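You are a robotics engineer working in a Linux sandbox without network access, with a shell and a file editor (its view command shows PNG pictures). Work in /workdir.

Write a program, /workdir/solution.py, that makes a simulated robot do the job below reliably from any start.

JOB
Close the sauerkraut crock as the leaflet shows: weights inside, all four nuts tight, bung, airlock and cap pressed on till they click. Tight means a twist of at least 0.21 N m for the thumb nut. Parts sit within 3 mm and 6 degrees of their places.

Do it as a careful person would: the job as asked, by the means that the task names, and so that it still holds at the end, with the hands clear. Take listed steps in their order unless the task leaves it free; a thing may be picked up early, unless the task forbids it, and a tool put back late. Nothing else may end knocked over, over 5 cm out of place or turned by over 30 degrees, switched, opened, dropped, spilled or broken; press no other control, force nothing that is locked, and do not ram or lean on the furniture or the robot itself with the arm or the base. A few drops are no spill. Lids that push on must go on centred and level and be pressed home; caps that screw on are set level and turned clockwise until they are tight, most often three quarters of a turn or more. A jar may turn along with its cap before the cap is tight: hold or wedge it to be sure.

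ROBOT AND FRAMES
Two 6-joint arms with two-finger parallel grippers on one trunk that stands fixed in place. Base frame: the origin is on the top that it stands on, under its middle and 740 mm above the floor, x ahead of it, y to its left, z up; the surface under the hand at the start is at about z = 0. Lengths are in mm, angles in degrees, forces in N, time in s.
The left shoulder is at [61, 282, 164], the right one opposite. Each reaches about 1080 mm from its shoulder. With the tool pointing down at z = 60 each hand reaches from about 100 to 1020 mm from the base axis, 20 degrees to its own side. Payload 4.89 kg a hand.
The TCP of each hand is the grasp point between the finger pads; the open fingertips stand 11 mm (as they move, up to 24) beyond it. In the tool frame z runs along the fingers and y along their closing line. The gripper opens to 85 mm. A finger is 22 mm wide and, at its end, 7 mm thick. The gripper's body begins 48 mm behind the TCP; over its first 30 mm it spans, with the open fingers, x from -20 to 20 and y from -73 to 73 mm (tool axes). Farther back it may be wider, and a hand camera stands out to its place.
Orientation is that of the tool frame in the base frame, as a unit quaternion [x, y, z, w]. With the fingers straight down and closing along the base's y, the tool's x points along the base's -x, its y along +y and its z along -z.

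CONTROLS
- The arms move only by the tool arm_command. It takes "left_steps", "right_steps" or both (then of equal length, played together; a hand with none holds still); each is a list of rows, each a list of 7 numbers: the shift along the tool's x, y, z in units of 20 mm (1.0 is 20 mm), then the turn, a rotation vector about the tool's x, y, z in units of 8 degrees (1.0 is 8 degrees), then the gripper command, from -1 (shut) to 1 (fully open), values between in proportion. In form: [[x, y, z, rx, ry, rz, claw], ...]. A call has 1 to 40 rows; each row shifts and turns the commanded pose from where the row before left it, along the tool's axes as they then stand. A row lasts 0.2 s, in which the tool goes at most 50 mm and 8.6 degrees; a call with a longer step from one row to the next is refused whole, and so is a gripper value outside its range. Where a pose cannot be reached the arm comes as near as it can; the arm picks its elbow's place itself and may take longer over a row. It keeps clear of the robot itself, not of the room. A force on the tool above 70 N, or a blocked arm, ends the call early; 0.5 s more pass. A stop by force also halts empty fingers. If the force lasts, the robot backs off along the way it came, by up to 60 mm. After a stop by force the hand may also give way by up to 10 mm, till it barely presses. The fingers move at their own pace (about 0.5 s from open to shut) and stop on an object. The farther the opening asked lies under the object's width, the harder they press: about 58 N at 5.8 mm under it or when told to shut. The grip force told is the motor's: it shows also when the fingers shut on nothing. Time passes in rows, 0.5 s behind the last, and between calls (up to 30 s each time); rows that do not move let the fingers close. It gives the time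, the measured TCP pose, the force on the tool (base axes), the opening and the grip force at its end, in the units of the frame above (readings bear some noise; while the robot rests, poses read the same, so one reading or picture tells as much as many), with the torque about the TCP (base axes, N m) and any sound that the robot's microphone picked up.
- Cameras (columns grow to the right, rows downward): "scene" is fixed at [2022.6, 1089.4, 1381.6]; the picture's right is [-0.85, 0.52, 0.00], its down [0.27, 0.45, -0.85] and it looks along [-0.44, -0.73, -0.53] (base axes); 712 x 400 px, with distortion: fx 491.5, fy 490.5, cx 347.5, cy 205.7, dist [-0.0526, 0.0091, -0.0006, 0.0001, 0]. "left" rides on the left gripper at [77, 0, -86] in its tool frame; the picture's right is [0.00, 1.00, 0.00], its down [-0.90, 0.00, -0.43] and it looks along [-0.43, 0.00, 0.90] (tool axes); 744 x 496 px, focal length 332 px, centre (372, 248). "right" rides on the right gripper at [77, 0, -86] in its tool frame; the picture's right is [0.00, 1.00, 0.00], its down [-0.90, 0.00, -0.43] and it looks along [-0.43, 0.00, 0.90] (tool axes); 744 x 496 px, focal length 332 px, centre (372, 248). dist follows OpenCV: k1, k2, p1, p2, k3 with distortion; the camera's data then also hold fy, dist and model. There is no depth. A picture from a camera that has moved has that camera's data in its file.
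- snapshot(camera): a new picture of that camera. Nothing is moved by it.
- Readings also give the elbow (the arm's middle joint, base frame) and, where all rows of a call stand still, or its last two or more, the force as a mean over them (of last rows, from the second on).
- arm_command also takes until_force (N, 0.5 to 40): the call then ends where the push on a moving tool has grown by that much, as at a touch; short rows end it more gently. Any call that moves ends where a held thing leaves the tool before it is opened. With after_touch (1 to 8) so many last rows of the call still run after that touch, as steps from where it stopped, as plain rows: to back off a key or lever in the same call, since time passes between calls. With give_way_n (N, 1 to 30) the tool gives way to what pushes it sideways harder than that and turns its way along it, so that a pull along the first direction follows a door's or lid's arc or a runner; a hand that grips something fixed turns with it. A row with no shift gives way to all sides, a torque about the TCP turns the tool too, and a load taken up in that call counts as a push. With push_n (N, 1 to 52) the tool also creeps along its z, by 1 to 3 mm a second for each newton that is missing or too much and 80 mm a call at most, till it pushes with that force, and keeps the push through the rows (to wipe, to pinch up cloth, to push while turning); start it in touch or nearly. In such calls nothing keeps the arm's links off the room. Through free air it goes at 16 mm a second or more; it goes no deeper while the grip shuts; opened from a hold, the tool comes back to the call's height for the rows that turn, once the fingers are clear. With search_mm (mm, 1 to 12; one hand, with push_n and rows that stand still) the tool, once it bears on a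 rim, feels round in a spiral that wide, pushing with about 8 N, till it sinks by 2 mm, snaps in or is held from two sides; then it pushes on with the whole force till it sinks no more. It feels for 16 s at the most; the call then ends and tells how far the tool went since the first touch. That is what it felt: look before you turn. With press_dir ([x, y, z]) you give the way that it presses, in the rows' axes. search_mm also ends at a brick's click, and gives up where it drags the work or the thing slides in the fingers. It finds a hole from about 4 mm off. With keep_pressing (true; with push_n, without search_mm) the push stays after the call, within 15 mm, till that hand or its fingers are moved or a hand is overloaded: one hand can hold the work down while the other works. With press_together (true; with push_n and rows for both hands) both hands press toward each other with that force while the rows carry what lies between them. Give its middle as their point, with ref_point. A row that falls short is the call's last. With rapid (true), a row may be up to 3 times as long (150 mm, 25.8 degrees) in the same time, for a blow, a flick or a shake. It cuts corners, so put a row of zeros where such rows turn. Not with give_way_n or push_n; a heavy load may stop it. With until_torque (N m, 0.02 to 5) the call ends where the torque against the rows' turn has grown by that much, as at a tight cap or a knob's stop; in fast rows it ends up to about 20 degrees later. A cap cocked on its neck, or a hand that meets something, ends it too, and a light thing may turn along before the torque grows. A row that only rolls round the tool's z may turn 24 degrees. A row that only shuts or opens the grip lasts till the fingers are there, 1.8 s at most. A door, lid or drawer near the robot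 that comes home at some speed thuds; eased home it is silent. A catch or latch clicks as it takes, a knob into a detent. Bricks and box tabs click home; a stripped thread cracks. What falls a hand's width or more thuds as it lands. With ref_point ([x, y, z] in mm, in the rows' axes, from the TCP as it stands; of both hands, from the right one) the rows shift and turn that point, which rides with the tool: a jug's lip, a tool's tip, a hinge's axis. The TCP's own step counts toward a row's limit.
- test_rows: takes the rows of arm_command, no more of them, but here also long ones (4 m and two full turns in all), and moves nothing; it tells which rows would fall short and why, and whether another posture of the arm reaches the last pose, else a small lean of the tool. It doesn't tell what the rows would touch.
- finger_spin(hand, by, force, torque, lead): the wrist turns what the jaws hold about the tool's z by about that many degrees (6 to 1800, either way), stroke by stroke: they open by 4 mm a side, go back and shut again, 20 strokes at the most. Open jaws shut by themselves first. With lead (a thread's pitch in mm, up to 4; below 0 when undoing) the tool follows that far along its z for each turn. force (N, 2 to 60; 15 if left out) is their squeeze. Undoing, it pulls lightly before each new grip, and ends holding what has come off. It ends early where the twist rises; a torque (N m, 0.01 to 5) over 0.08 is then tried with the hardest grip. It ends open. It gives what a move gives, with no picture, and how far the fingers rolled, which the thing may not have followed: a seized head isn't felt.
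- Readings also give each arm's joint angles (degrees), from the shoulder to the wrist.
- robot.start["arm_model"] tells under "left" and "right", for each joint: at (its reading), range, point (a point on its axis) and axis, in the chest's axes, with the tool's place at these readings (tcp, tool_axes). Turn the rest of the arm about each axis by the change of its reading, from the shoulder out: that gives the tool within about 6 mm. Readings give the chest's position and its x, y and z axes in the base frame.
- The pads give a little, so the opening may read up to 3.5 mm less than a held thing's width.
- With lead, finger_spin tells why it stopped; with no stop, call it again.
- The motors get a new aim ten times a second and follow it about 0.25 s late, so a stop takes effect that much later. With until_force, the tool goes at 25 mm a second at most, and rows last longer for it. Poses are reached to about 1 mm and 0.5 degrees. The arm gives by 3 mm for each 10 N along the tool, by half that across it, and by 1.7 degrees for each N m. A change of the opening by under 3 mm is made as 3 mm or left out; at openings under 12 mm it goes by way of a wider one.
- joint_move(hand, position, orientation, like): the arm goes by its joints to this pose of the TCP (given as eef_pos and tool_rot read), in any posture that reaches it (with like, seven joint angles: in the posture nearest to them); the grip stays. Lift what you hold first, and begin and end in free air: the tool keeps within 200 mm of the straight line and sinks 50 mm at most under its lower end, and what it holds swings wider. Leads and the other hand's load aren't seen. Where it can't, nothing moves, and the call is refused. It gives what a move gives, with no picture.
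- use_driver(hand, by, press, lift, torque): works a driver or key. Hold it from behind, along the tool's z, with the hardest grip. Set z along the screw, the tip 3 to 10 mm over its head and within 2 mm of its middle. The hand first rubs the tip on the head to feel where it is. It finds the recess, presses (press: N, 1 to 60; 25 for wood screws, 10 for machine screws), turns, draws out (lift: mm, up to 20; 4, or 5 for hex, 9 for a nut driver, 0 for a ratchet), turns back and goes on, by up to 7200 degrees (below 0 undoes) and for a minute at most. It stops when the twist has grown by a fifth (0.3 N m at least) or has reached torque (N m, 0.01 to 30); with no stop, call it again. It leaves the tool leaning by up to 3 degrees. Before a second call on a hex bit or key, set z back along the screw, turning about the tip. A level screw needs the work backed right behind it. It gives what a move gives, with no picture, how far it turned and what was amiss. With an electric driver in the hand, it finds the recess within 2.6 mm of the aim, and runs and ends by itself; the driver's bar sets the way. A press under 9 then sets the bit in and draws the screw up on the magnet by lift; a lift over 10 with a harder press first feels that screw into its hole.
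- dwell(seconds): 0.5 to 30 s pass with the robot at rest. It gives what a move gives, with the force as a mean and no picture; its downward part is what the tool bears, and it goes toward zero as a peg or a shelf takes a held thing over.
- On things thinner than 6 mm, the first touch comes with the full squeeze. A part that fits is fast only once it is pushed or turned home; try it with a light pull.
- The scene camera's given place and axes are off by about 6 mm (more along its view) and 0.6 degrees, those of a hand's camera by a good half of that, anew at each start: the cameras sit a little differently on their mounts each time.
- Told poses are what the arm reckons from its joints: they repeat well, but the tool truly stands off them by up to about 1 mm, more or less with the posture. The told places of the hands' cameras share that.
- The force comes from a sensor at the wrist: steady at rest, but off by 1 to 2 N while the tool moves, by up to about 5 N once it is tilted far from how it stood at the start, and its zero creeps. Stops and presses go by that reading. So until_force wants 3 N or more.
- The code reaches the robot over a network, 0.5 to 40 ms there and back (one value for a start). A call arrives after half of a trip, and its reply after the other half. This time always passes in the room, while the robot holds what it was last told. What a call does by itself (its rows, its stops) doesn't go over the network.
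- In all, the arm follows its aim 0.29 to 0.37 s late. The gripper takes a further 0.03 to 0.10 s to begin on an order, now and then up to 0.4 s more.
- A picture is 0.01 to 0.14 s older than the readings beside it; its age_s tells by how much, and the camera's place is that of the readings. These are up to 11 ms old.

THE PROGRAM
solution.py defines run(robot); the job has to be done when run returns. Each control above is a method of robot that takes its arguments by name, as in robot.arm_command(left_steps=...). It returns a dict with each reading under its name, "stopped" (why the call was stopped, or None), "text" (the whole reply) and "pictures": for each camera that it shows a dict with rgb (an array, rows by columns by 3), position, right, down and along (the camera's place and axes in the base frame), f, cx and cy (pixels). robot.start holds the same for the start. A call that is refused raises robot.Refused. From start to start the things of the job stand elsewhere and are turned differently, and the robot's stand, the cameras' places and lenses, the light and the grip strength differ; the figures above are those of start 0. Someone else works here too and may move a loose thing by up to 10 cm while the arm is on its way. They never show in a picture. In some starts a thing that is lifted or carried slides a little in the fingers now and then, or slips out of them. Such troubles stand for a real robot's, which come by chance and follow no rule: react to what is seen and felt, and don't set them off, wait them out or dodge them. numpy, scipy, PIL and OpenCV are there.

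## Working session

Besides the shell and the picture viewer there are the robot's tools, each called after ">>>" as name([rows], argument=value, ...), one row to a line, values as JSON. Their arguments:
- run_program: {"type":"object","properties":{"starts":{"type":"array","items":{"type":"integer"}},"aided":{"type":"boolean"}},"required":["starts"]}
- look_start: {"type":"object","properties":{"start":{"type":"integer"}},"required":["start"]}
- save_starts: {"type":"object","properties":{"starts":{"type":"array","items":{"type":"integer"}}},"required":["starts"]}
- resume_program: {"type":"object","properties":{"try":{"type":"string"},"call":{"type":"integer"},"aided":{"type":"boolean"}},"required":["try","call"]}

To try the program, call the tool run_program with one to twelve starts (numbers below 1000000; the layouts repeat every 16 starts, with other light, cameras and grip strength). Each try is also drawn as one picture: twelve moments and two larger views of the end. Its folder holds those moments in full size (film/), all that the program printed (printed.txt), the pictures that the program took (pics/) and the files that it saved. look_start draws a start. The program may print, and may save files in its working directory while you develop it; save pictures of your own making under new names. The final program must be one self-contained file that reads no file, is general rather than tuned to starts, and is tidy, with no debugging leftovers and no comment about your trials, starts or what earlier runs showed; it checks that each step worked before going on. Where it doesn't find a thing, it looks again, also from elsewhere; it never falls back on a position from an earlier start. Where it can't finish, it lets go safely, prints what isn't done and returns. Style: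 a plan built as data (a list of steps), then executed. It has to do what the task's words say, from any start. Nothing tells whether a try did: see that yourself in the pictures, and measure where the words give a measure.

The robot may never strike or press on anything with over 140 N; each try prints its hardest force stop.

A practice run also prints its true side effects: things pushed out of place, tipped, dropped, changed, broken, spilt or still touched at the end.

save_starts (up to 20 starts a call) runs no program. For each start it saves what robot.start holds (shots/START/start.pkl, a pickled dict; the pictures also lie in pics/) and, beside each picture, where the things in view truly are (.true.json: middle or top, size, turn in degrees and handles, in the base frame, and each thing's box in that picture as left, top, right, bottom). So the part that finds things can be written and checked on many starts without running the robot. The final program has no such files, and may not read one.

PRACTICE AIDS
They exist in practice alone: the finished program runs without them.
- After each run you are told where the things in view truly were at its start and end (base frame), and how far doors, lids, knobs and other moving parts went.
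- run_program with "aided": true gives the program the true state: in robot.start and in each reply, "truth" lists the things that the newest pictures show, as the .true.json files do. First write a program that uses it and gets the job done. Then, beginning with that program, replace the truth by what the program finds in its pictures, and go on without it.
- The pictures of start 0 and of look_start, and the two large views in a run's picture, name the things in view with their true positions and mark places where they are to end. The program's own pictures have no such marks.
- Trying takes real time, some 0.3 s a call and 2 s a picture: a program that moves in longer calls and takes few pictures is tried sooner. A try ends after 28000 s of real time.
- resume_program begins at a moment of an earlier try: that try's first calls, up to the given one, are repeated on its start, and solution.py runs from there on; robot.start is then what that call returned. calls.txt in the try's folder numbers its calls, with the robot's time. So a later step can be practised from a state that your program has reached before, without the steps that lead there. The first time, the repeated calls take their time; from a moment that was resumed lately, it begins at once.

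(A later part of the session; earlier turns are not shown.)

```bash
cd /workdir; cat src/40_fit.py src/45_find.py
```

```text
# ---------------------------------------------------------------- pictures and edge fitting

def background(image):
    """What an image with values from 0 to 1 looks like without its small things."""
    return cv2.resize(cv2.medianBlur(np.uint8(250 * image[::4, ::4]), 45) / np.float32(250), image.shape[::-1])


class View:
    """One picture of a hand camera. mount is the correction of that camera's told place."""

    def __init__(self, picture, mount, tool, width):
        self.rgb = np.ascontiguousarray(picture["rgb"])
        self.tone = cv2.GaussianBlur(np.sqrt(self.rgb / np.float32(255)), (0, 0), 0.7)
        axes = np.array([picture["right"], picture["down"], picture["along"]]).T
        self.told = Pose(picture["position"], Rotation.from_matrix(axes).as_matrix())
        self.f, self.centre = picture["f"], np.array([picture["cx"], picture["cy"]]) - 0.5
        self.mount, self.tool, self.width, self.load = mount, tool, width, []

    @property
    def camera(self):
        return self.told @ self.mount

    @property
    def hand(self):
        """The bodies of the gripper and of its load."""
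        return [(gripper_shape(round(self.width)), self.tool @ SIDEWAYS), *self.load]

    def project(self, points):
        local = self.camera.inv()(points)
        return self.f * local[..., :2] / np.maximum(local[..., 2:], 1.0) + self.centre

    def cast(self, pixel, height):
        """Where the ray through a pixel meets the level plane at this height."""
        camera = self.camera
        ray = camera.R @ np.r_[(np.asarray(pixel) - self.centre) / self.f, 1.0]
        return camera.p + ray * (height - camera.p[2]) / ray[2]

    def shows(self, points, blockers=()):
        size = np.array(self.rgb.shape[1::-1])
        pixels = self.project(points)
        shown = ((pixels > 3) & (pixels < size - 4)).all(1)
        for shape, pose in blockers:
            back = pose.inv()
            shown &= ~shape.hides(back(points), back(self.camera.p))
        return shown

    def cover(self, bodies):
        """The pixels that these bodies cover."""
        mask = np.zeros(self.rgb.shape[:2], np.uint8)
        for shape, pose in bodies:
            for piece in shape.pieces:
                cv2.fillConvexPoly(mask, cv2.convexHull(np.int32(self.project(pose(piece)).clip(-2e4, 2e4))), 1)
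        return mask

    def colours(self):
        """For each colour of the small parts, how much each pixel looks like it."""
        red, green, blue = np.moveaxis(self.tone, 2, 0)
        light = (red + green + blue) / 3 + 0.01
        warm, cold = (red - green) / light, (blue - green) / light
        grey = np.exp(-((warm - 0.015) / 0.09) ** 2 - ((cold + 0.005) / 0.09) ** 2)
        grey = np.clip(1 - (1 - grey) / (1.02 - background(grey)), 0, 1)
        light = light / (background(light) + 0.01)
        return {"red": np.clip((warm + cold - 0.15) / 0.2, 0, 1), "blue": np.clip((cold - warm - 0.1) / 0.2, 0, 1),
                "dark": grey * np.clip((1.0 - light) / 0.12, 0, 1), "pale": grey * np.clip((light - 0.85) / 0.15, 0, 1)}

    def sample(self, image, pixels):
        pixels = np.float32(pixels)
        return cv2.remap(image, pixels[..., 0], pixels[..., 1], cv2.INTER_LINEAR, borderMode=cv2.BORDER_REPLICATE)

    def edges(self, shape, pose, reach, blockers=()):
        """Seeks the picture's edge across each contour point of the shape, up to reach pixels (more when near).

        Gives the points, the change of their miss per mm of shift, the miss in pixels and the edge's strength.
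        """
        points, along = shape.contour(pose.inv()(self.camera.p))
        points, along = pose(points), along @ pose.R.T
        shown = self.shows(points, blockers)
        points, along = points[shown], along[shown]
        if not len(points):
            return points, points, np.zeros(0), np.zeros(0)
        reach = 2 + round((reach - 2) * max(1.0, self.f / np.linalg.norm(points.mean(0) - self.camera.p)))
        pixels = self.project(points)
        along = unit(self.project(points + 0.1 * along) - pixels)
        across = np.c_[-along[:, 1], along[:, 0]]
        offsets = np.arange(-reach - 1.5, reach + 1.6, 0.5)
        line = pixels[:, None] + offsets[:, None] * across[:, None]
        profile = sum(self.sample(self.tone, line + k * along[:, None]) for k in (-1, 0, 1)) / 3
        step = np.linalg.norm(profile[:, 4:] - profile[:, :-4], axis=2)
        before, here, after, offsets = step[:, :-2], step[:, 1:-1], step[:, 2:], offsets[3:-3]
        peaks = here * ((here >= before) & (here > after))
        best = np.arange(len(points)), (np.sqrt(peaks) * np.exp(-(offsets / reach) ** 2)).argmax(1)
        bend = np.minimum(before[best] - 2 * here[best] + after[best], -1e-6)
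        miss = offsets[best[1]] + np.clip(0.25 * (before[best] - after[best]) / bend, -0.25, 0.25)
        slope = np.stack([((self.project(points + 0.1 * e) - pixels) * across).sum(1) for e in (X, Y, Z)], 1) * 10
        return points, slope, miss, np.clip(peaks[best] / 0.12, 0, 1)


def borne_out(miss, strength):
    """How well each edge that was found bears its contour point out, from 0 to 1."""
    return strength * np.exp(-miss ** 2 / 1.5)


def twist_rows(points, slope, about):
    """The change of the misses per mm of shift and per degree of turn about a point."""
    return np.c_[slope, np.radians(np.cross(points - about, slope))]


def robust_step(rows, miss, strength, scale, spread, strayed):
    """Least-squares step that discounts stray edges and keeps within spread of the first guess."""
    step = np.zeros(rows.shape[1])
    for _ in range(4):
        weight = strength / (1 + ((miss - rows @ step) / scale) ** 2) ** 2
        normal = rows.T @ (rows * weight[:, None]) + np.diag(1 / spread ** 2)
        step = np.linalg.solve(normal, rows.T @ (miss * weight) - strayed / spread ** 2)
    return step


def fit(shape, guess, views, spread, reaches, blockers=(), frame=Pose()):
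    """Moves a shape onto the edges in the views; gives its pose and the share of its contour that they bear out.

    spread tells how far it may shift and turn along the frame's axes.
    """
    spread, start = np.maximum(spread, 1e-3) / 3, frame.inv() @ guess
    local = start
    for reach in reaches:
        pose = frame @ local
        found = [view.edges(shape, pose, reach, [*view.hand, *blockers]) for view in views]
        points, slope, miss, strength = (np.concatenate(column) for column in zip(*found))
        if len(points) < 12:
            return pose, 0.0
        rows = twist_rows(frame.inv()(points), slope @ frame.R, local.p)
        step = robust_step(rows, miss, strength, max(reach / 2, 0.8), spread, start.twist_to(local))
        local = local.nudged(step)
    return frame @ local, float(borne_out(miss - rows @ step, strength).mean())


def plainest(plain, free):
    """Of two fits, the one with fewer freedoms, unless the other is clearly better."""
    return free if free[1] > plain[1] + 0.2 else plain


def calibrate(views, crock):
    """Finds how a camera truly sits, from its own open fingers and the crock seen from several sides."""
    mount = views[0].mount
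    spread = np.array([8, 8, 12, 0.6, 0.6, 0.6, 10, 10, 1e-3, 1e-3, 1e-3, 10])
    for reach in (5, 4, 3, 3, 2, 2, 2):
        rows, misses, strengths = [], [], []
        for view in views:
            view.mount = mount
            for shape, pose, blockers in ((PAD_EDGES, view.tool, []), (KINDS["crock"].shape, crock, view.hand)):
                points, slope, miss, strength = view.edges(shape, pose, reach, blockers)
                by_camera = -twist_rows(view.told.inv()(points), slope @ view.told.R, mount.p)
                rows.append(np.c_[by_camera, twist_rows(points, slope, crock.p) * (pose is crock)])
                misses.append(miss)
                strengths.append(strength)
        step = robust_step(np.vstack(rows), np.concatenate(misses), np.concatenate(strengths),
                           max(reach / 2, 0.8), spread, np.r_[Pose().twist_to(mount), np.zeros(6)])
        mount, crock = mount.nudged(step[:6]), crock.nudged(step[6:])
    return mount, crock


def mount_from_fingers(view):
    """A first correction of a camera's place, from its open fingers alone."""
    view.mount, best = Pose(), (-1.0, None)
    for shift in itertools.product((-4, 0, 4), (-4, 0, 4), (-7, 0, 7)):
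        view.mount = Pose(shift)
        for reach in (10, 7, 5, 3, 2, 2):
            _, slope, miss, strength = view.edges(PAD_EDGES, view.tool, reach)
            rows = -slope @ view.told.R
            step = robust_step(rows, miss, strength, max(reach / 2, 1.0), np.full(3, 10.0), view.mount.p)
            view.mount = view.mount.shifted(step)
        best = max(best, (np.sum(strength * np.exp(-miss ** 2 / 3)), view.mount), key=lambda pair: pair[0])
    view.mount = best[1]
    return view.mount


# ---------------------------------------------------------------- finding things

FLAT = np.array([10, 10, 0, 0, 0, 10.0])
LOOSE = np.array([10, 10, 4, 12, 12, 30.0])
REACHES = (8, 6, 4, 3, 2, 2)


class Overhead:
    """Views laid onto level planes and merged, as if an area were seen from straight above."""

    CELL = 2.0

    def __init__(self, views, area, blockers):
        self.views, self.corner = views, area[0]
        self.grid = area[0] + self.CELL * np.moveaxis(np.indices(np.int32((area[1] - area[0]) / self.CELL)), 0, 2)
        self.masks = [np.float32(1 - cv2.dilate(view.cover([*view.hand, *blockers]), np.ones((5, 5)))) for view in views]

    def merge(self, height, measure):
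        """The mean over the views of measure(view, lay), where lay puts an image onto the plane at this height."""
        total, weights = 0.0, 2e-7
        for view, mask in zip(self.views, self.masks):
            camera = view.camera
            x, y, z = np.r_[self.corner, height] - camera.p
            lens = np.array([[view.f, 0, view.centre[0]], [0, view.f, view.centre[1]], [0, 0, 1]])
            warp = lens @ camera.R.T @ np.array([[0, self.CELL, x], [self.CELL, 0, y], [0, 0, z]])
            lay = functools.partial(cv2.warpPerspective, M=warp, dsize=self.grid.shape[1::-1],
                                    flags=cv2.INTER_LINEAR | cv2.WARP_INVERSE_MAP)
            away = self.grid - camera.p[:2]
            ahead = away @ camera.axis[:2] + z * camera.axis[2] > 0
            weight = cv2.erode(lay(mask), np.ones((3, 3))) * ahead / ((away ** 2).sum(2) + z * z)
            total, weights = total + weight * measure(view, lay), weights + weight
        return total / weights

    def edges(self, height):
        """The edges on a plane, as complex numbers with their strength and twice their direction."""
        def measure(view, lay):
            tone = lay(view.tone)
            field = ((cv2.Sobel(tone, -1, 0, 1) + 1j * cv2.Sobel(tone, -1, 1, 0)) ** 2).sum(2)
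            return field / (np.abs(field) + 0.06)
        return self.merge(height, measure)

    def peaks(self, response, count, share, apart=14):
        """The cells of the count highest peaks, and of those that come close to them."""
        cells = np.argwhere((response == ndimage.maximum_filter(response, int(apart / self.CELL) * 2 + 1)) & (response > 0.1))
        cells = sorted(map(tuple, cells), key=lambda cell: -response[cell])[:count + 5]
        return [cell for cell in cells if response[cell] > share * response[cells[:count][-1]]]

    def by_outline(self, kind, floor):
        """Upright poses at which the edges match the kind's outline from above."""
        points, along = kind.shape.crown
        levels = 4 * np.round(points[:, 2] / 4)
        size = [fft.next_fast_len(n + int(np.abs(points[:, :2]).max() / self.CELL)) for n in self.grid.shape[:2]]
        spectra = {level: fft.fft2(np.complex64(self.edges(floor + points[levels == level, 2].mean())), size)
                   for level in set(levels) if np.mean(levels == level) > 0.08}
        yaws = np.arange(0, kind.period or 1, np.degrees(5 / np.linalg.norm(points[:, :2], axis=1).max()))
        responses = []
        for yaw in yaws:
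            R, total = turn(Z, yaw)[:2], 0
            cells, normals = np.int32(np.rint(points @ R.T / self.CELL)) % size, (along @ R.T @ [1j, -1]) ** 2
            for level, spectrum in spectra.items():
                stamp = np.zeros(size, np.complex64)
                np.add.at(stamp, tuple(cells[levels == level].T), normals[levels == level])
                total = total + spectrum * fft.fft2(stamp).conj()
            responses.append(cv2.GaussianBlur(fft.ifft2(total).real[:self.grid.shape[0], :self.grid.shape[1]], (0, 0), 0.7))
        responses = np.array(responses) / len(points)
        return [upright(*self.grid[cell], floor, yaws[responses[(..., *cell)].argmax()])
                for cell in self.peaks(responses.max(0), kind.count, 0.75)]

    def by_colour(self, kind, height):
        """Points at which a blot of the kind's colour stands out."""
        blots = self.merge(height, lambda view, lay: lay(view.colours[kind.colour]))
        radius = np.ptp(kind.shape.bounds, axis=0).max() / 2 / self.CELL
        response = (ndimage.gaussian_filter(blots, 0.5 * radius, mode="constant")
                    - ndimage.gaussian_filter(blots, 2 * radius, mode="nearest"))
        return [self.grid[cell] for cell in self.peaks(response, kind.count, 0.25)]


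def best_views(views, point, blockers, count=4):
    """The nearest views that show a point."""
    showing = [view for view in views if view.shows(point[None], [*view.hand, *blockers])[0]]
    return sorted(showing, key=lambda view: np.linalg.norm(view.camera.p - point))[:count]


def colour_share(kind, pose, views, blockers):
    """How much of what shows of a part at this pose has the part's colour."""
    points = pose(kind.shape.middle + 0.8 * (kind.shape.skin[::12] - kind.shape.middle))
    shares = [view.sample(view.colours[kind.colour], view.project(points)[None])[0][view.shows(points, [*view.hand, *blockers])]
              for view in views]
    return float(np.sum(np.concatenate(shares)) / max(sum(map(len, shares)), len(points) / 2))


def tinted(thing, views, blockers):
    """The thing, with a lower score if it lacks its colour."""
    kind = KINDS[thing.kind]
    if kind.colour and thing.score:
        thing.score *= np.sqrt(min(1.0, colour_share(kind, thing.pose, views, blockers) / 0.4))
    return thing


def refit(name, guess, views, spread, blockers, reaches=REACHES):
    return Thing(name, *fit(KINDS[name].shape, guess, views, spread, reaches, blockers))


def settle(name, guesses, views, blockers, spread=FLAT):
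    """The best of several resting poses, fitted; it leaves its resting tilt and height only where that shows clearly."""
    rough = sorted((refit(name, guess, views, spread, blockers, (7, 5, 3)) for guess in guesses), key=score_of)
    flat = max((refit(name, thing.pose, views, spread, blockers) for thing in rough[-3:]), key=score_of)
    free = refit(name, flat.pose, views, LOOSE, blockers) if KINDS[name].grip else flat
    sunken = free.heights.min() < min(flat.heights.min(), TRAY_FLOOR) - 3.5
    better = free.score > flat.score + 0.1 and not alike(free.pose, flat.pose, 4) and not sunken
    return free if better else flat


def right_way_round(part, views, blockers):
    """The part, turned end for end if the views rather show its foot at the other end."""
    if not KINDS[part.kind].foot:
        return part
    (radius, length), (outer, _, height) = KINDS[part.kind].foot, part.shape.bounds[1]
    foot, flipped = Shape([(circle(radius), 0, length)]), part.pose @ Pose((height + int(length - 1)) * Z, turn(X, 180))

    def foot_shows(pose):
        evidence = 0.1 * pose.axis[2]
        for view in views:
            ray = view.camera.p - pose.p
            clear = (outer - radius) * -(ray @ pose.axis) + (length - 1) * np.linalg.norm(np.cross(ray, pose.axis))
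            *_, miss, strength = view.edges(foot, pose, 2, [*view.hand, *blockers, (part.shape, pose)])
            support = np.sum(borne_out(miss, strength) - SURE) / (len(miss) + 6)
            evidence += support * np.clip(clear * view.f / (ray @ ray) - 1.4, 0, 1.5)
        return evidence

    if foot_shows(flipped) > foot_shows(part.pose):
        return settle(part.kind, [flipped], best_views(views, part.middle, blockers) or views, blockers)
    return part


def restings(kind, tilts, spot, floor, spins=(0,)):
    """Poses in which a part may rest at a spot."""
    return [lying(kind.shape, tilt, azimuth, spot, floor) @ upright(0, 0, 0, spin) for tilt in tilts
            for azimuth in (range(0, 360, 30) if tilt % 180 else (0,))
            for spin in (spins if tilt % 180 else range(0, kind.period or 1, 20))]


def distinct(things):
    """The likelier of several sightings, best first and one to a place."""
    things = sorted((thing for thing in things if thing.score > 0.18), key=score_of, reverse=True)
    return [thing for i, thing in enumerate(things) if all(gap(thing, better) > 20 for better in things[:i])]


def square(middle, half):
    return middle[:2] + [[-half], [half]]


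def solids(things):
    """The bodies of those things that can hide others."""
    return [thing.body for thing in things if thing.kind not in ("tray", "gasket")]


def find(name, views, known, area=TABLE, floor=None, upon=()):
    """The things of a kind that the views show in an area, beside the known things or upon those others."""
    kind, blockers = KINDS[name], solids([*known, *upon])
    overhead = Overhead(views, area, solids(known))
    level = floor if floor is not None else TRAY_FLOOR * (name not in ("crock", "leaflet", "tray"))

    def ground(point):
        return floor_under(point, known) if floor is None and level else level

    def seen(guesses):
        near = best_views(views, guesses[0](kind.shape.middle), blockers * bool(kind.colour))
        if not near:
            return Thing(name, guesses[0], 0.0)
        return tinted(right_way_round(settle(name, guesses, near, blockers), views, blockers), near, blockers)

    found = [seen([guess.shifted((ground(guess.p) - level + lift) * Z) for lift in ((0, SLATS) if name == "gasket" else (0,))])
             for guess in overhead.by_outline(kind, level)]
    if kind.colour:
        heights = {tilt: lying(kind.shape, tilt, 0, Z, level)(kind.shape.middle)[2] for tilt in kind.rests}
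        for _, tilts in itertools.groupby(kind.rests, lambda tilt: round((heights[tilt] - heights[0]) / 25)):
            tilts = list(tilts)
            found += [seen(restings(kind, tilts, spot, ground(spot))) for spot in overhead.by_colour(kind, heights[tilts[0]])]
        found += [seen(restings(kind, kind.rests, thing.middle, ground(thing.middle), range(0, kind.period or 1, 20)))
                  for thing in distinct(found)[:kind.count + 2] if thing.score < 0.68]
    return distinct(found)


def label_side(crock, views):
    """The crock's pose, turned so that its label is on its -y side; the letters show as upright edges."""
    def lettering(pose):
        wall = pose([[66 * heading(yaw) + z * Z for yaw in range(-115, -64)] for z in range(*LABEL_HEIGHTS, 2)])
        view = max(views, key=lambda view: unit(view.camera.p - pose.p) @ pose.R @ -Y)
        return np.median(np.abs(np.diff(view.sample(view.tone, view.project(wall)).mean(2), axis=1)).mean(1))
    return max((crock @ upright(0, 0, 0, yaw) for yaw in range(0, 360, 90)), key=lettering)


def choose(candidates, known):
    """The likeliest candidates that are neither too many of their kind nor in another thing's place."""
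    def merit(thing):
        away = min((gap(thing, home) for home in known if home.kind in ("tray", "crock")), default=0.0)
        return thing.score - max(0.0, away - 200) / 1000

    chosen = list(known)
    for thing in sorted(candidates, key=merit, reverse=True):
        rivals = [other for other in chosen if other.kind == thing.kind or KINDS[other.kind].colour and KINDS[thing.kind].colour]
        if (thing.score > SURE and sum(other.kind == thing.kind for other in rivals) < KINDS[thing.kind].count
                and all(gap(thing, other) > 20 for other in rivals)):
            chosen.append(thing)
    return chosen[len(known):]
```

```bash
cd /workdir; cat src/50_arm.py src/60_room.py
```

```text
# ---------------------------------------------------------------- the arms

DOWN = np.diag([-1.0, 1.0, -1.0])
JOINTS = [0, 1, 3, 4, 5, 6]
ROW_SHIFT, ROW_TURN = 40.0, 8.0
SINKING = np.array([0, 0, 10, 0, 0, 0.0])
IN_HAND = np.array([8, 1, 8, 2, 12, 3.0])


class Setback(Exception):
    """Something did not go as planned; the step may be tried again."""


def pointing(point, yaw=0.0, pitch=0.0):
    """A pose of the tool with its fingers down, pitched toward its camera."""
    return Pose(point, turn(Z, yaw) @ turn(Y, pitch) @ DOWN)


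def line(start, goal, shift=ROW_SHIFT):
    """The poses after each row of a straight move."""
    twist = start.twist_to(goal)
    count = 1 + int(max(np.linalg.norm(twist[:3]) / shift, np.linalg.norm(twist[3:]) / ROW_TURN))
    return [start.nudged(twist * (i + 1) / count) for i in range(count)]


def sweep(start, goal, extra, bow):
    """The poses of a move that changes lean and roll evenly. It rolls extra degrees more, and bows ahead by bow mm."""
    leans = [swing(-Z, pose.axis) for pose in (start, goal)]
    rolls = [Pose(R=lean.T @ pose.R @ DOWN).yaw for lean, pose in zip(leans, (start, goal))]
    roll = wrap(rolls[1] - rolls[0])
    roll -= np.copysign(extra, roll)
    first, last = rotvec(leans[0]), rotvec(leans[1])
    count = 1 + int(max((np.linalg.norm(goal.p - start.p) + np.pi * abs(bow)) / ROW_SHIFT,
                        (abs(roll) + np.linalg.norm(last - first)) / ROW_TURN))
    return [Pose(start.p + t * (goal.p - start.p) + bow * np.sin(np.pi * t) * X,
                 turn(first + t * (last - first)) @ turn(Z, rolls[0] + t * roll) @ DOWN)
            for t in np.arange(1, count + 1) / count]


class Chain:
    """Kinematics and bulk of one arm, from the model that the robot tells."""

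    UPPER_ARM = 11

    def __init__(self, model, chest):
        self.at = np.array(model["at"])[JOINTS]
        self.limits = np.array(model["range"])[JOINTS]
        self.points = chest(np.array(model["point"])[JOINTS])
        self.axes = unit(np.array(model["axis"])[JOINTS]) @ chest.R.T
        self.cross = np.cross(self.axes[:, None], -np.eye(3))
        self.tool = chest @ Pose(model["tcp"], Rotation.from_matrix(np.array(model["tool_axes"]).T).as_matrix())
        base, shoulder, elbow, wrist1, wrist2, flange = self.points
        inward, wrist3 = unit(shoulder - base), flange - 100 * self.tool.axis
        rods = [(1, shoulder, shoulder + 12 * inward, 60, 2), (1, shoulder, elbow + 131 * inward, 54, 9),
                (2, elbow, wrist1, 62, 11), (2, wrist1 - 15 * inward, wrist2, 60, 5),
                (3, wrist2 + 0.2 * (wrist2 - wrist3), wrist3, 58, 5),
                (4, wrist3 - 20 * self.tool.axis, wrist3 + 25 * self.tool.axis, 56, 3)]
        self.wrist = Pose(wrist3, self.tool.R)
        self.rods = [(link, np.linspace(a, b, count)) for link, a, b, _, count in rods]
        self.radii = np.concatenate([np.full(count, radius) for *_, radius, count in rods])

    def frames(self, q):
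        a = np.radians(q - self.at)[:, None, None]
        turns = np.eye(3) + np.sin(a) * self.cross + (1 - np.cos(a)) * (self.cross @ self.cross)
        return list(itertools.accumulate((Pose(p - R @ p, R) for p, R in zip(self.points, turns)), Pose.__matmul__))

    def balls(self, q):
        """Balls (x, y, z, radius) that cover the links, beginning with the upper arm."""
        frames = self.frames(q)
        return np.c_[np.vstack([frames[link](points) for link, points in self.rods]), self.radii]

    def solve(self, goal, q):
        """The joint angles nearest to q that put the tool at the goal, or None."""
        goal = goal @ self.tool.inv() @ self.wrist
        for _ in range(25):
            frames = self.frames(q)
            wrist = frames[-1] @ self.wrist
            miss = wrist.twist_to(goal)
            if np.abs(miss).max() < 0.3:
                return q
            axes = np.array([frame.R @ axis for frame, axis in zip(frames, self.axes)])
            levers = wrist.p - [frame(point) for frame, point in zip(frames, self.points)]
            rates = np.c_[np.radians(np.cross(axes, levers)), axes].T
            step = np.linalg.solve(rates.T @ rates + 1e-3 * np.eye(6), rates.T @ miss)
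            q = q + step * min(1.0, 30 / np.abs(step).max())
        return None

    def allows(self, q, margin=0.0):
        """Whether the joints keep within their ranges, with neither elbow nor wrist stretched out."""
        return (q is not None and (q > self.limits[:, 0] + margin).all() and (q < self.limits[:, 1] - margin).all()
                and q[2] > 15 + margin and abs(q[4] - 90) < 75 - margin)

    def posture(self, goal):
        """The arm's usual, elbow-up posture for this pose, or None."""
        plain = Pose(goal.p, swing(-Z, goal.axis) @ DOWN)
        q = self.solve(plain, np.array([10.0, 10.0, 110.0, 120.0, 90.0, 10.0]))
        if q is None:
            return None
        roll = rotvec(plain.R.T @ goal.R)[2] * np.sign(self.axes[5] @ self.tool.axis)
        q = np.r_[q[:5], wrap(q[5] + roll)]
        return q if self.allows(q, margin=10) else None


class Arm:
    """One arm with its gripper and camera. hold is the tool's pose in the frame of the part that it holds."""

    def __init__(self, robot, side):
        start = robot.start
        self.robot, self.side, self.sign = robot, side, 1 if side == "left" else -1
        self.chain = Chain(start["arm_model"][side], Pose(start["chest position"], np.array(start["chest axes"]).T))
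        self.opening, self.mount, self.clicked = FULL_OPENING, Pose(), False
        self.held = self.hold = None
        self.take_in(start)
        self.camera = self.pose.inv() @ View(start["pictures"][side], self.mount, self.pose, self.width).told
        self.parked = self.bulk

    def take_in(self, reply, aim=None):
        """Notes the readings of a reply, and tells why its call was stopped."""
        stopped = reply["stopped"] or ""
        self.measured = Pose(reply[self.side + "_eef_pos"], Rotation.from_quat(reply[self.side + "_tool_rot"]).as_matrix())
        on_aim = aim is not None and not stopped and alike(aim, self.measured, 1.5)
        self.pose = aim if on_aim else self.measured
        self.q = np.array(reply[self.side + "_joint angles"])[JOINTS]
        self.width, self.pinch = reply[self.side + "_width"], reply[self.side + "_gripper_force"]
        self.clicked |= "snap" in reply["text"]
        if self.held and ("left the tool" in stopped or not self.grips(self.held)):
            lost, self.held = self.held, None
            raise Setback(f"the {lost.kind} slipped out of the fingers")
        return stopped

    def grips(self, part):
        """Whether the fingers press on something about as wide as this part."""
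        return self.pinch > 2 and self.width > 0.65 * KINDS[part.kind].grip.width

    def play(self, poses, **options):
        """Runs through the poses, one to a row, and tells why it was stopped."""
        claw = float(np.clip(2 * self.opening / FULL_OPENING - 1, -1, 1))
        for first in range(0, len(poses), 40):
            batch = poses[first:first + 40]
            steps = [a.inv() @ b for a, b in zip([self.pose] + batch, batch)]
            rows = [[*(step.p / 20).tolist(), *(rotvec(step.R) / 8).tolist(), claw] for step in steps]
            stopped = self.take_in(self.robot.arm_command(**{self.side + "_steps": rows}, **options), batch[-1])
            if stopped:
                return stopped
        return ""

    def follow(self, poses):
        if self.play(poses) or np.linalg.norm(self.pose.p - poses[-1].p) > 8:
            raise Setback(f"the {self.side} arm was held up")

    def glide(self, goal, shift=20.0):
        self.follow(line(self.pose, goal, shift))

    def feel(self, goal, force, shift=5.0):
        """Goes slowly toward the goal, and tells whether it touched something on the way."""
        self.pose = self.measured
        return bool(self.play(line(self.pose, goal, shift), until_force=force))

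    def push(self, force, **options):
        """Presses straight down with this force."""
        self.play([self.pose] * 8, push_n=force, press_dir=(-self.pose.R[2]).tolist(), **options)

    def grip(self, opening):
        self.opening = opening
        self.play([self.pose])

    def open_wide(self):
        if self.width < FULL_OPENING - 2:
            self.grip(FULL_OPENING)

    def spin(self, by, torque):
        """Screws the nut between the fingers down. Tells how far they rolled, and whether the torque was met."""
        rolled = 0.0
        while by - rolled > 30:
            reply = self.robot.finger_spin(hand=self.side, by=min(by - rolled, 1800), lead=1.0, torque=torque)
            stopped = self.take_in(reply)
            stroke = float(re.search(r"fingers rolled:\s*(\S+)", reply["text"])[1])
            rolled += stroke
            if "torque asked" in stopped:
                return rolled, True
            if stopped or stroke < 1:
                raise Setback(f"the nut did not turn well ({stopped})")
        return rolled, False

    def look(self):
        view = View(self.robot.snapshot(camera=self.side)["pictures"][self.side], self.mount, None, self.width)
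        self.pose = view.tool = view.told @ self.camera.inv()
        return view

    def see_hold(self, view, freedoms, reaches):
        """Corrects the hold by how a view shows the held part, and tells whether it bears that out."""
        kind = KINDS[self.held.kind]
        shape = Squashed(kind.shape, self.hold.R[:, 1], self.width / kind.grip.width) if kind.grip.squeeze else kind.shape
        guess = view.tool @ self.hold.inv()
        pose, score = plainest(*(fit(shape, guess, [view], spread, reaches, frame=frame) for spread, frame in freedoms))
        note(f"  in hand {np.round(guess.twist_to(pose), 1)} ({score:.2f})")
        if score > SURE:
            self.hold = pose.inv() @ view.tool
        return score > kind.sure

    def gazing(self, point, azimuth, slant, distance):
        """The tool's pose at which the camera looks at a point from that side, slant degrees off the vertical."""
        R = pointing(point, azimuth + 180, angle(self.camera.axis, Z) - slant).R
        return Pose(point - R @ self.camera(distance * Z), R)

    @property
    def hand(self):
        """Balls in the tool's frame that cover the gripper and what it holds."""
        balls = gripper_balls(round(self.width))
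        return np.vstack([balls, load_balls(self.held, self.hold)]) if self.held else balls

    @property
    def bulk(self):
        """Balls that cover the whole arm as it stands."""
        return np.vstack([self.chain.balls(self.q), placed(self.hand, self.pose)])


# ---------------------------------------------------------------- planning moves

HOVER = 70.0
STEEPEST = 62.0


def lean_cost(pose):
    lean = angle(pose.axis, -Z)
    return lean / 15 + (lean / 30) ** 2 if lean < STEEPEST else np.inf


class Room:
    """What one arm has to keep clear of: the table, the things on it and the other, parked arm."""

    def __init__(self, arm, other, things, ceiling):
        self.arm, self.ceiling, self.costs = arm, ceiling, {}
        points = np.vstack([thing.pose(thing.shape.skin) for thing in things] + [np.zeros((1, 3))])
        self.tree = cKDTree(points, balanced_tree=False, compact_nodes=False)
        self.other = other.parked[other.parked[:, 3] > 12]

    def gaps(self, balls):
        """How far each ball is from touching anything."""
        centres = balls[:, :3]
        things = self.tree.query(centres, distance_upper_bound=balls[:, 3].max() + 25)[0]
        other = (distance.cdist(centres, self.other[:, :3]) - self.other[:, 3]).min(1) - 20
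        return np.minimum.reduce([things, other, centres[:, 2]]) - balls[:, 3]

    def crowding(self, q):
        """How close a posture comes to things. The upper arm's model is rough, so it is only steered away."""
        upper, lower = np.split(self.gaps(self.arm.chain.balls(q)), [Chain.UPPER_ARM])
        return (max(0.0, 6 - upper.min()) / 4) ** 2 if lower.min() > 0 else np.inf

    def posture_cost(self, pose):
        q = self.arm.chain.posture(pose)
        return np.inf if q is None else self.crowding(q) + (q[5] / 140) ** 4 + (30 / q[2]) ** 2

    def cost(self, pose, opening, way=Z, load=None):
        """How awkward it is to come to a pose along a way, and to leave again with a load; infinite if impossible."""
        key = np.round(np.r_[pose.p, 100 * pose.R.ravel(), 9 * way, opening]).tobytes()
        if key not in self.costs:
            self.costs[key] = self._cost(pose, gripper_balls(round(opening)), way, load)
        return self.costs[key]

    def _cost(self, pose, hand, way, load):
        if lean_cost(pose) == np.inf:
            return np.inf
        steps = [pose.shifted(share * HOVER * way) for share in (0, 0.17, 0.35, 0.65, 1)]
        steps += line(steps[-1], self.raised(steps[-1], 30))
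        gaps = self.gaps(np.vstack([placed(hand, step) for step in steps])).reshape(len(steps), -1).min(0)
        if gaps.min() < 0 or load is not None and self.gaps(np.vstack([placed(load, step) for step in steps[2:]])).min() < 2:
            return np.inf
        return lean_cost(pose) + 0.15 * np.exp(-gaps / 3).sum() + max(map(self.posture_cost, (steps[0], steps[-1])))

    def raised(self, pose, extra=0.0):
        """The pose, lifted as far as needed to take the hand and its load above the ceiling."""
        balls = placed(self.arm.hand, pose)
        return pose.shifted(max(0.0, self.ceiling + extra - (balls[:, 2] - balls[:, 3]).min()) * Z)

    def route(self, goal):
        """The poses of the freest way to a goal above the ceiling, if need be higher up or bowed."""
        best = np.inf, None
        for lift, bow, roll in itertools.product((0, 80, 160), (0, -90, -180, 90, 160), (0, 360)):
            first, last = self.raised(self.arm.pose, lift), self.raised(goal, lift)
            rise, across = line(self.arm.pose, first, 25), sweep(first, last, roll, bow) + line(last, goal)
            best = min(best, (self.route_cost(rise, across, best[0]), rise + across), key=first_of)
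            if best[0] < 1:
                break
        if best[0] == np.inf:
            raise Setback(f"the {self.arm.side} arm has no free way")
        return best[1]

    def route_cost(self, rise, across, limit):
        """How close the arm comes to things on a way; infinite if it is blocked or no better than the limit."""
        chain, hand, q, cost = self.arm.chain, self.arm.hand, self.arm.q, 0.0
        for pose in rise + across:
            q = chain.solve(pose, q)
            if not chain.allows(q, -2 if pose in rise else 0):
                return np.inf
            if pose in across:
                cost = max(cost, self.crowding(q))
                if cost > limit - 1 or self.gaps(placed(hand, pose)).min() < 5:
                    return np.inf
        return cost


@functools.cache
def holds(name):
    """The poses of the tool, in a part's frame, at which the pads take it, each with a cost."""
    grip, height, found = KINDS[name].grip, KINDS[name].shape.bounds[1, 2], []
    for low, lean in itertools.product(grip.lows, {sign * lean for lean in grip.leans for sign in (1, -1)}):
        R = pointing(Z, 0, lean).R
        corner = PAD_HALF * abs(R[0, 2])
        tip = (low + corner if abs(lean) <= 90 else min(low + corner, height - 2 - corner)) * Z + 6 * R[0, 2] * X
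        pose = Pose(tip - finger_reach(grip.width) * R[:, 2], R)
        found += [(2 * grip.lows.index(low), upright(0, 0, 0, 15 * spin) @ upright(0, grip.offset, 0, flip) @ pose)
                  for spin in range(grip.spins) for flip in (0, 180)]
    return found


@dataclass(frozen=True)
class Grasp:
    """A way to take a part: the tool's pose on it, and the direction in which it comes and goes."""
    arm: Arm
    part: Thing
    pose: Pose
    way: np.ndarray

    @property
    def hover(self):
        return self.pose.shifted(HOVER * self.way)


def best_seat(room, name, hold, seats):
    """The cost and the tool's pose of the handiest way to set a held part on one of the seats."""
    opening = KINDS[name].grip.opening
    return min(((room.cost(seat.shifted(3 * Z) @ hold, opening), seat @ hold) for seat in seats), key=first_of)


def best_grasp(room, part, seats, failed=(), near=None):
    """The cost and the handiest grasp from which the part can go on to a seat; with near, one close to that grasp."""
    picks = []
    for extra, hold in holds(part.kind):
        pose = part.pose @ hold
        if near is None or alike(near.pose, pose, 12):
            for way in (-pose.axis, Z):
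                load = load_balls(part, hold) if angle(way, Z) > 10 else None
                cost = extra + room.cost(pose, KINDS[part.kind].grip.opening, way, load)
                if cost < np.inf:
                    cost += sum(1 + 3 * alike(old.pose, pose, 20) for old in failed if old.arm is room.arm)
                    picks.append((cost + angle(way, -pose.axis) / 30, hold, Grasp(room.arm, part, pose, way)))
                    break
    best = np.inf, None
    for cost, hold, grasp in sorted(picks, key=first_of):
        if cost + min(lean_cost(seat @ hold) for seat in seats) < best[0]:
            best = min(best, (cost + best_seat(room, part.kind, hold, seats)[0], grasp), key=first_of)
    return best
```

```bash
cd /workdir; cat src/70_job.py | head -270
```

```text
# ---------------------------------------------------------------- the work

STOCK = (["tray"], ["stand", "weight", "gasket", "lid"], ["cap", "float", "nut", "cup", "bung"])
LEVEL = np.array([6, 6, 6, 0, 0, 10.0])
AWKWARD, DETOUR = 18.0, 4.0
SHOULDER_SWEEP = 186.0
LEAFLET_EDGE = np.array([17.0, 218.0, 162.0])
LID_TOP = 149.0
TIGHT, SNUG = 0.3, 0.08
PRESSES = (20, 28, 36, 43, 50)


@dataclass(frozen=True, eq=False)
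class Place:
    """Where a part belongs in the crock's frame. It is aimed by its base.

    It is let go rest mm above its seat, give or take slack (lower, higher), and then sinks by drop mm.
    One that fits closely is pushed in first. Fingers that press it home are pad mm apart.
    """
    kind: str
    seat: Pose
    base: str
    rest: float = 0.0
    slack: tuple = (5.0, 3.5)
    drop: float = 0.0
    close: bool = False
    pad: float = 0.0

    @property
    def height(self):
        """The height at which the part stays once it is let go."""
        return self.seat.p[2] + self.rest - self.drop


class Job:
    """The two arms, what they know of the table, and what they can do."""

    def __init__(self, robot):
        self.arms = [Arm(robot, side) for side in ("left", "right")]
        self.active, self.errand, self.grasp, self.failed, self.taken_from = None, None, None, [], {}
        self.crock, self.others, self.fitted, self.surveys, self.calibrated = None, [], {}, 0, False
        self.leaflet = self.leaflet_home = None

    # ------------------------------------------------------------ knowing

    @property
    def stack(self):
        """The crock and all that is fitted to it."""
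        return [self.crock, *self.fitted.values()] if self.crock else []

    @property
    def landmark(self):
        """What shows best of the stack."""
        return next((thing for thing in self.stack if thing.kind == "lid"), self.crock)

    @property
    def top(self):
        things = [thing for thing in self.stack + self.others if thing.kind != "leaflet"]
        return max(thing.heights.max() for thing in things) if self.crock else 300.0

    @property
    def clicked(self):
        return any(arm.clicked for arm in self.arms)

    def bodies(self, without):
        return [thing.body for thing in self.stack if thing is not without]

    def room(self, arm, without=None):
        other = self.arms[arm is self.arms[0]]
        return Room(arm, other, [thing for thing in self.stack + self.others if thing is not without], self.top + 25)

    def seats(self, place):
        """The poses at which a part is let go, one for each turn at which it fits."""
        seat = (self.crock.pose @ place.seat).shifted(place.rest * Z)
        return [seat @ upright(0, 0, 0, yaw) for yaw in np.arange(0, 360, KINDS[place.kind].period or 15)]

    def nearest_seat(self, place, pose):
        return min(self.seats(place), key=lambda seat: np.linalg.norm(seat.twist_to(pose)[3:]))

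    def misfit(self, place, part, height):
        """How far a part is from its place at that height, as a share of what is allowed."""
        seat = self.nearest_seat(place, part.pose)
        shift = part.middle - seat.shifted((height - seat.p[2]) * Z)(part.shape.middle)
        twist = abs(wrap(part.pose.yaw - seat.yaw)) * (KINDS[place.kind].period > 60)
        note(f"  {place.kind}: off by {np.round(shift, 1)}, tilt {part.pose.tilt:.1f}, turn {twist:.1f} ({part.score:.2f})")
        return max(np.linalg.norm(shift[:2]) / 3, abs(shift[2]) / 3.5, part.pose.tilt / 6, twist / 6)

    def mark(self, place, part):
        """Counts a part as fitted."""
        part.pose = self.nearest_seat(place, part.pose).shifted(-place.drop * Z)
        self.fitted[place] = part

    def shift_stack(self, base, pose):
        """Moves the crock and all on it so that one of them comes to this pose."""
        period = KINDS[base.kind].period
        yaw = wrap(pose.yaw - base.pose.yaw, period) if period else 0.0
        change = upright(*pose.p[:2], 0, yaw) @ upright(*-base.pose.p[:2], 0)
        for thing in self.stack:
            thing.pose = change @ thing.pose

    def track(self, name, views):
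        """Corrects the crock's place by how the views show that part of it; a small one only refines the lid's."""
        base, small = next(thing for thing in self.stack if thing.kind == name), bool(KINDS[name].colour)
        if small:
            self.track("lid", views)
        fits = [fit(base.shape, base.pose, views, FLAT, REACHES, self.bodies(base))]
        if fits[0][1] < CLEAR and not small:
            fits += [fit(base.shape, seen.pose, views, FLAT, REACHES, self.bodies(base))
                     for seen in find(name, views, self.others, square(base.pose.p, 200), base.pose.p[2])]
        pose, score = max(fits, key=operator.itemgetter(1))
        note(f"  track {name} {np.round(base.pose.twist_to(pose)[[0, 1, 5]], 1)} ({score:.2f}) {len(fits)}")
        if score > (CLEAR if small else SURE):
            self.shift_stack(base, pose)
        elif not small:
            raise Setback(f"the {name} is not where it was")

    # ------------------------------------------------------------ moving

    def travel(self, arm, goal):
        """Takes a hand over a pose, at a height that clears the crock, with the other hand out of the way."""
        if self.active not in (None, arm):
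            self.park(self.active)
        self.active, room = arm, self.room(arm)
        arm.follow(room.route(room.raised(goal)))

    def park(self, arm):
        arm.follow(self.room(arm).route(pointing((290, 310 * arm.sign, 650))))
        self.active, arm.parked = None, arm.bulk

    def look_from(self, arm, pose):
        self.travel(arm, pose)
        arm.open_wide()
        return arm.look()

    def look_back(self, arm):
        return self.look_from(arm, pointing((420, 220 * arm.sign, 400), 0, 45))

    def approach(self, arm, pose):
        """Looks from above a pose, feels its way down to it and looks again."""
        views = [self.look_from(arm, pose)]
        if arm.feel(pose, 8):
            raise Setback("something is in the way")
        return views + [arm.look()]

    def gaze(self, arm, point, azimuth, slant, distance):
        """A view of a point from about that side."""
        room = self.room(arm)
        poses = [room.raised(arm.gazing(point, azimuth + off, slant, distance)) for off in (0, 15, -15, 30, -30, 60, -60)]
        return self.look_from(arm, min(poses, key=lambda pose: room.cost(pose, FULL_OPENING) + poses.index(pose)))

    # ------------------------------------------------------------ looking

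    def survey(self):
        """Looks over the table and round the crock, each time from other places, and finds everything anew."""
        aside = (0, 1, -1)[self.surveys % 3]
        self.surveys += 1
        back, wide = [], []
        for arm in self.arms:
            back.append(self.look_back(arm))
            wide.append(self.look_from(arm, pointing((500 + 50 * aside, (290 - 70 * abs(aside)) * arm.sign, 410), 25 * aside, 12)))
            self.park(arm)
            if not self.calibrated:
                arm.mount = back[-1].mount = mount_from_fingers(wide[-1])
        self.others = []
        self.find_leaflet(back)
        self.find_crock(wide)
        views = wide + self.walk_round(20 * aside)
        if not self.fitted:
            self.crock.pose = label_side(self.crock.pose, views)
        self.take_stock(views)

    def find_leaflet(self, views):
        seen = choose(find("leaflet", views, [], BACK_OF_TABLE), [])
        if not seen:
            raise Setback("the leaflet is not to be seen")
        self.others = seen + [thing for thing in self.others if thing is not self.leaflet]
        self.leaflet, self.leaflet_home = seen[0], self.leaflet_home or seen[0]
        note(f"  leaflet {seen[0].pose.p} {seen[0].pose.yaw:.1f} ({seen[0].score:.2f})")

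    def find_crock(self, views):
        """Finds the crock; a part that has fallen on it may hide it, and then it counts as unmoved."""
        base = self.landmark
        name, floor = (base.kind, base.pose.p[2]) if base else ("crock", 0.0)
        seen = choose(find(name, views, self.others, floor=floor), [])
        if seen and base:
            self.shift_stack(base, seen[0].pose)
        elif seen:
            self.crock = seen[0]
        elif not base:
            raise Setback("the crock is not to be seen")

    def walk_round(self, aside):
        """Views of the crock from all round; the first time, they show how the cameras truly sit."""
        views = []
        for arm in self.arms:
            own = [self.gaze(arm, self.crock.pose(90 * Z), arm.sign * side + aside, slant, distance)
                   for side, slant, distance in ((170, 42, 320), (110, 30, 270), (45, 42, 320))]
            self.find_crock(own)
            if not self.calibrated:
                arm.mount, self.crock.pose = calibrate(own, self.crock.pose)
                for view in own:
                    view.mount = arm.mount
                    self.track("crock", [view])
            views += own
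        self.calibrated = True
        return views

    def take_stock(self, views):
        """Finds the loose things. A part of the kind last handled may also have fallen on the crock, or into place."""
        place = self.errand
        for names in STOCK:
            known = self.stack + self.others
            wanted = [name for name in names if sum(thing.kind == name for thing in known) < KINDS[name].count]
            seen = [thing for name in wanted for thing in find(name, views, known)]
            if place and place.kind in wanted:
                for floor in (place.height, LID_TOP if self.landmark.kind == "lid" else place.height + 20):
                    seen += find(place.kind, views, self.others, square(self.crock.pose.p, 110), floor, self.stack)
            self.others += choose(seen, self.others + [thing for thing in self.stack if thing.kind in ("crock", *wanted)])
        for part in list(self.others):
            if place and place not in self.fitted and part.kind == place.kind and self.misfit(place, part, place.height) < 2:
                self.others.remove(part)
                self.mark(place, part)

    def recognise(self, part, views):
        """Finds a loose part again in close views, also if it has been moved."""
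        known = [thing for thing in self.stack + self.others if thing is not part]
        blockers, on_crock = solids(known), part.pose.p[2] > 60
        if on_crock:
            seen = tinted(refit(part.kind, part.pose, views, LOOSE, blockers), views, blockers)
        else:
            seen = right_way_round(settle(part.kind, [part.pose], views, blockers), views, blockers)
            found = find(part.kind, views, known, square(part.middle, 140))
            if found and found[0].score > max(seen.score + 0.05, CLEAR):
                seen = found[0]
        note(f"  recognised {seen.pose.p} tilt {seen.pose.tilt:.0f} ({seen.score:.2f})")
        if seen.score < (CLEAR if on_crock else SURE):
            self.others.remove(part)
            raise Setback(f"the {part.kind} is not where it was")
        part.pose, part.score = seen.pose, seen.score

    def inspect(self, place):
        """The part at a place as it shows from two sides, and whether it sits there."""
        part, arm = self.fitted[place], self.active or self.arms[0]
        views = [self.gaze(arm, part.middle, arm.sign * side, 30, 190) for side in (165, 75)]
        self.track(place.base, views)
        guesses = [part.pose @ upright(0, 0, 0, yaw) for yaw in ((0, 20, 40) if place.kind == "nut" else (0,))]
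        seen = tinted(settle(place.kind, guesses, views, self.bodies(part), LEVEL), views, self.bodies(part))
        return seen, self.misfit(place, seen, part.pose.p[2]) < 1 and seen.score > KINDS[place.kind].sure

    def confirm(self, place):
        """Checks that a part which has been fastened is home."""
        self.fitted[place].pose.p[2] = place.seat.p[2]
        if not self.inspect(place)[1]:
            raise Setback(f"the {place.kind} is not home")

    # ------------------------------------------------------------ handling

    def plan_grasp(self, part, seats, at=None):
        """The cost and the handiest grasp with either arm, were the part at that pose."""
        moved = Thing(part.kind, at) if at else part
        return min((best_grasp(self.room(arm, part), moved, seats, self.failed) for arm in self.arms), key=first_of)

    def plan_detour(self, part, seats):
        """The cost, the grasp and the poses for first laying a part down better, on the spot or where the lid lay."""
        tilt, plans = min(90, round(part.pose.tilt)), [(np.inf, None, None)]
        for spot in (part.middle, self.taken_from["lid"]):
            rests = [lying(part.shape, tilt, azimuth, spot, floor_under(spot, self.others)) for azimuth in range(0, 360, 45)]
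            onward = [(self.plan_grasp(part, seats, rest)[0], rest) for rest in rests]
            for later, rest in sorted(onward, key=first_of)[:3]:
                poses = [rest @ upright(0, 0, 0, yaw) for yaw in range(0, 360, 15)]
```

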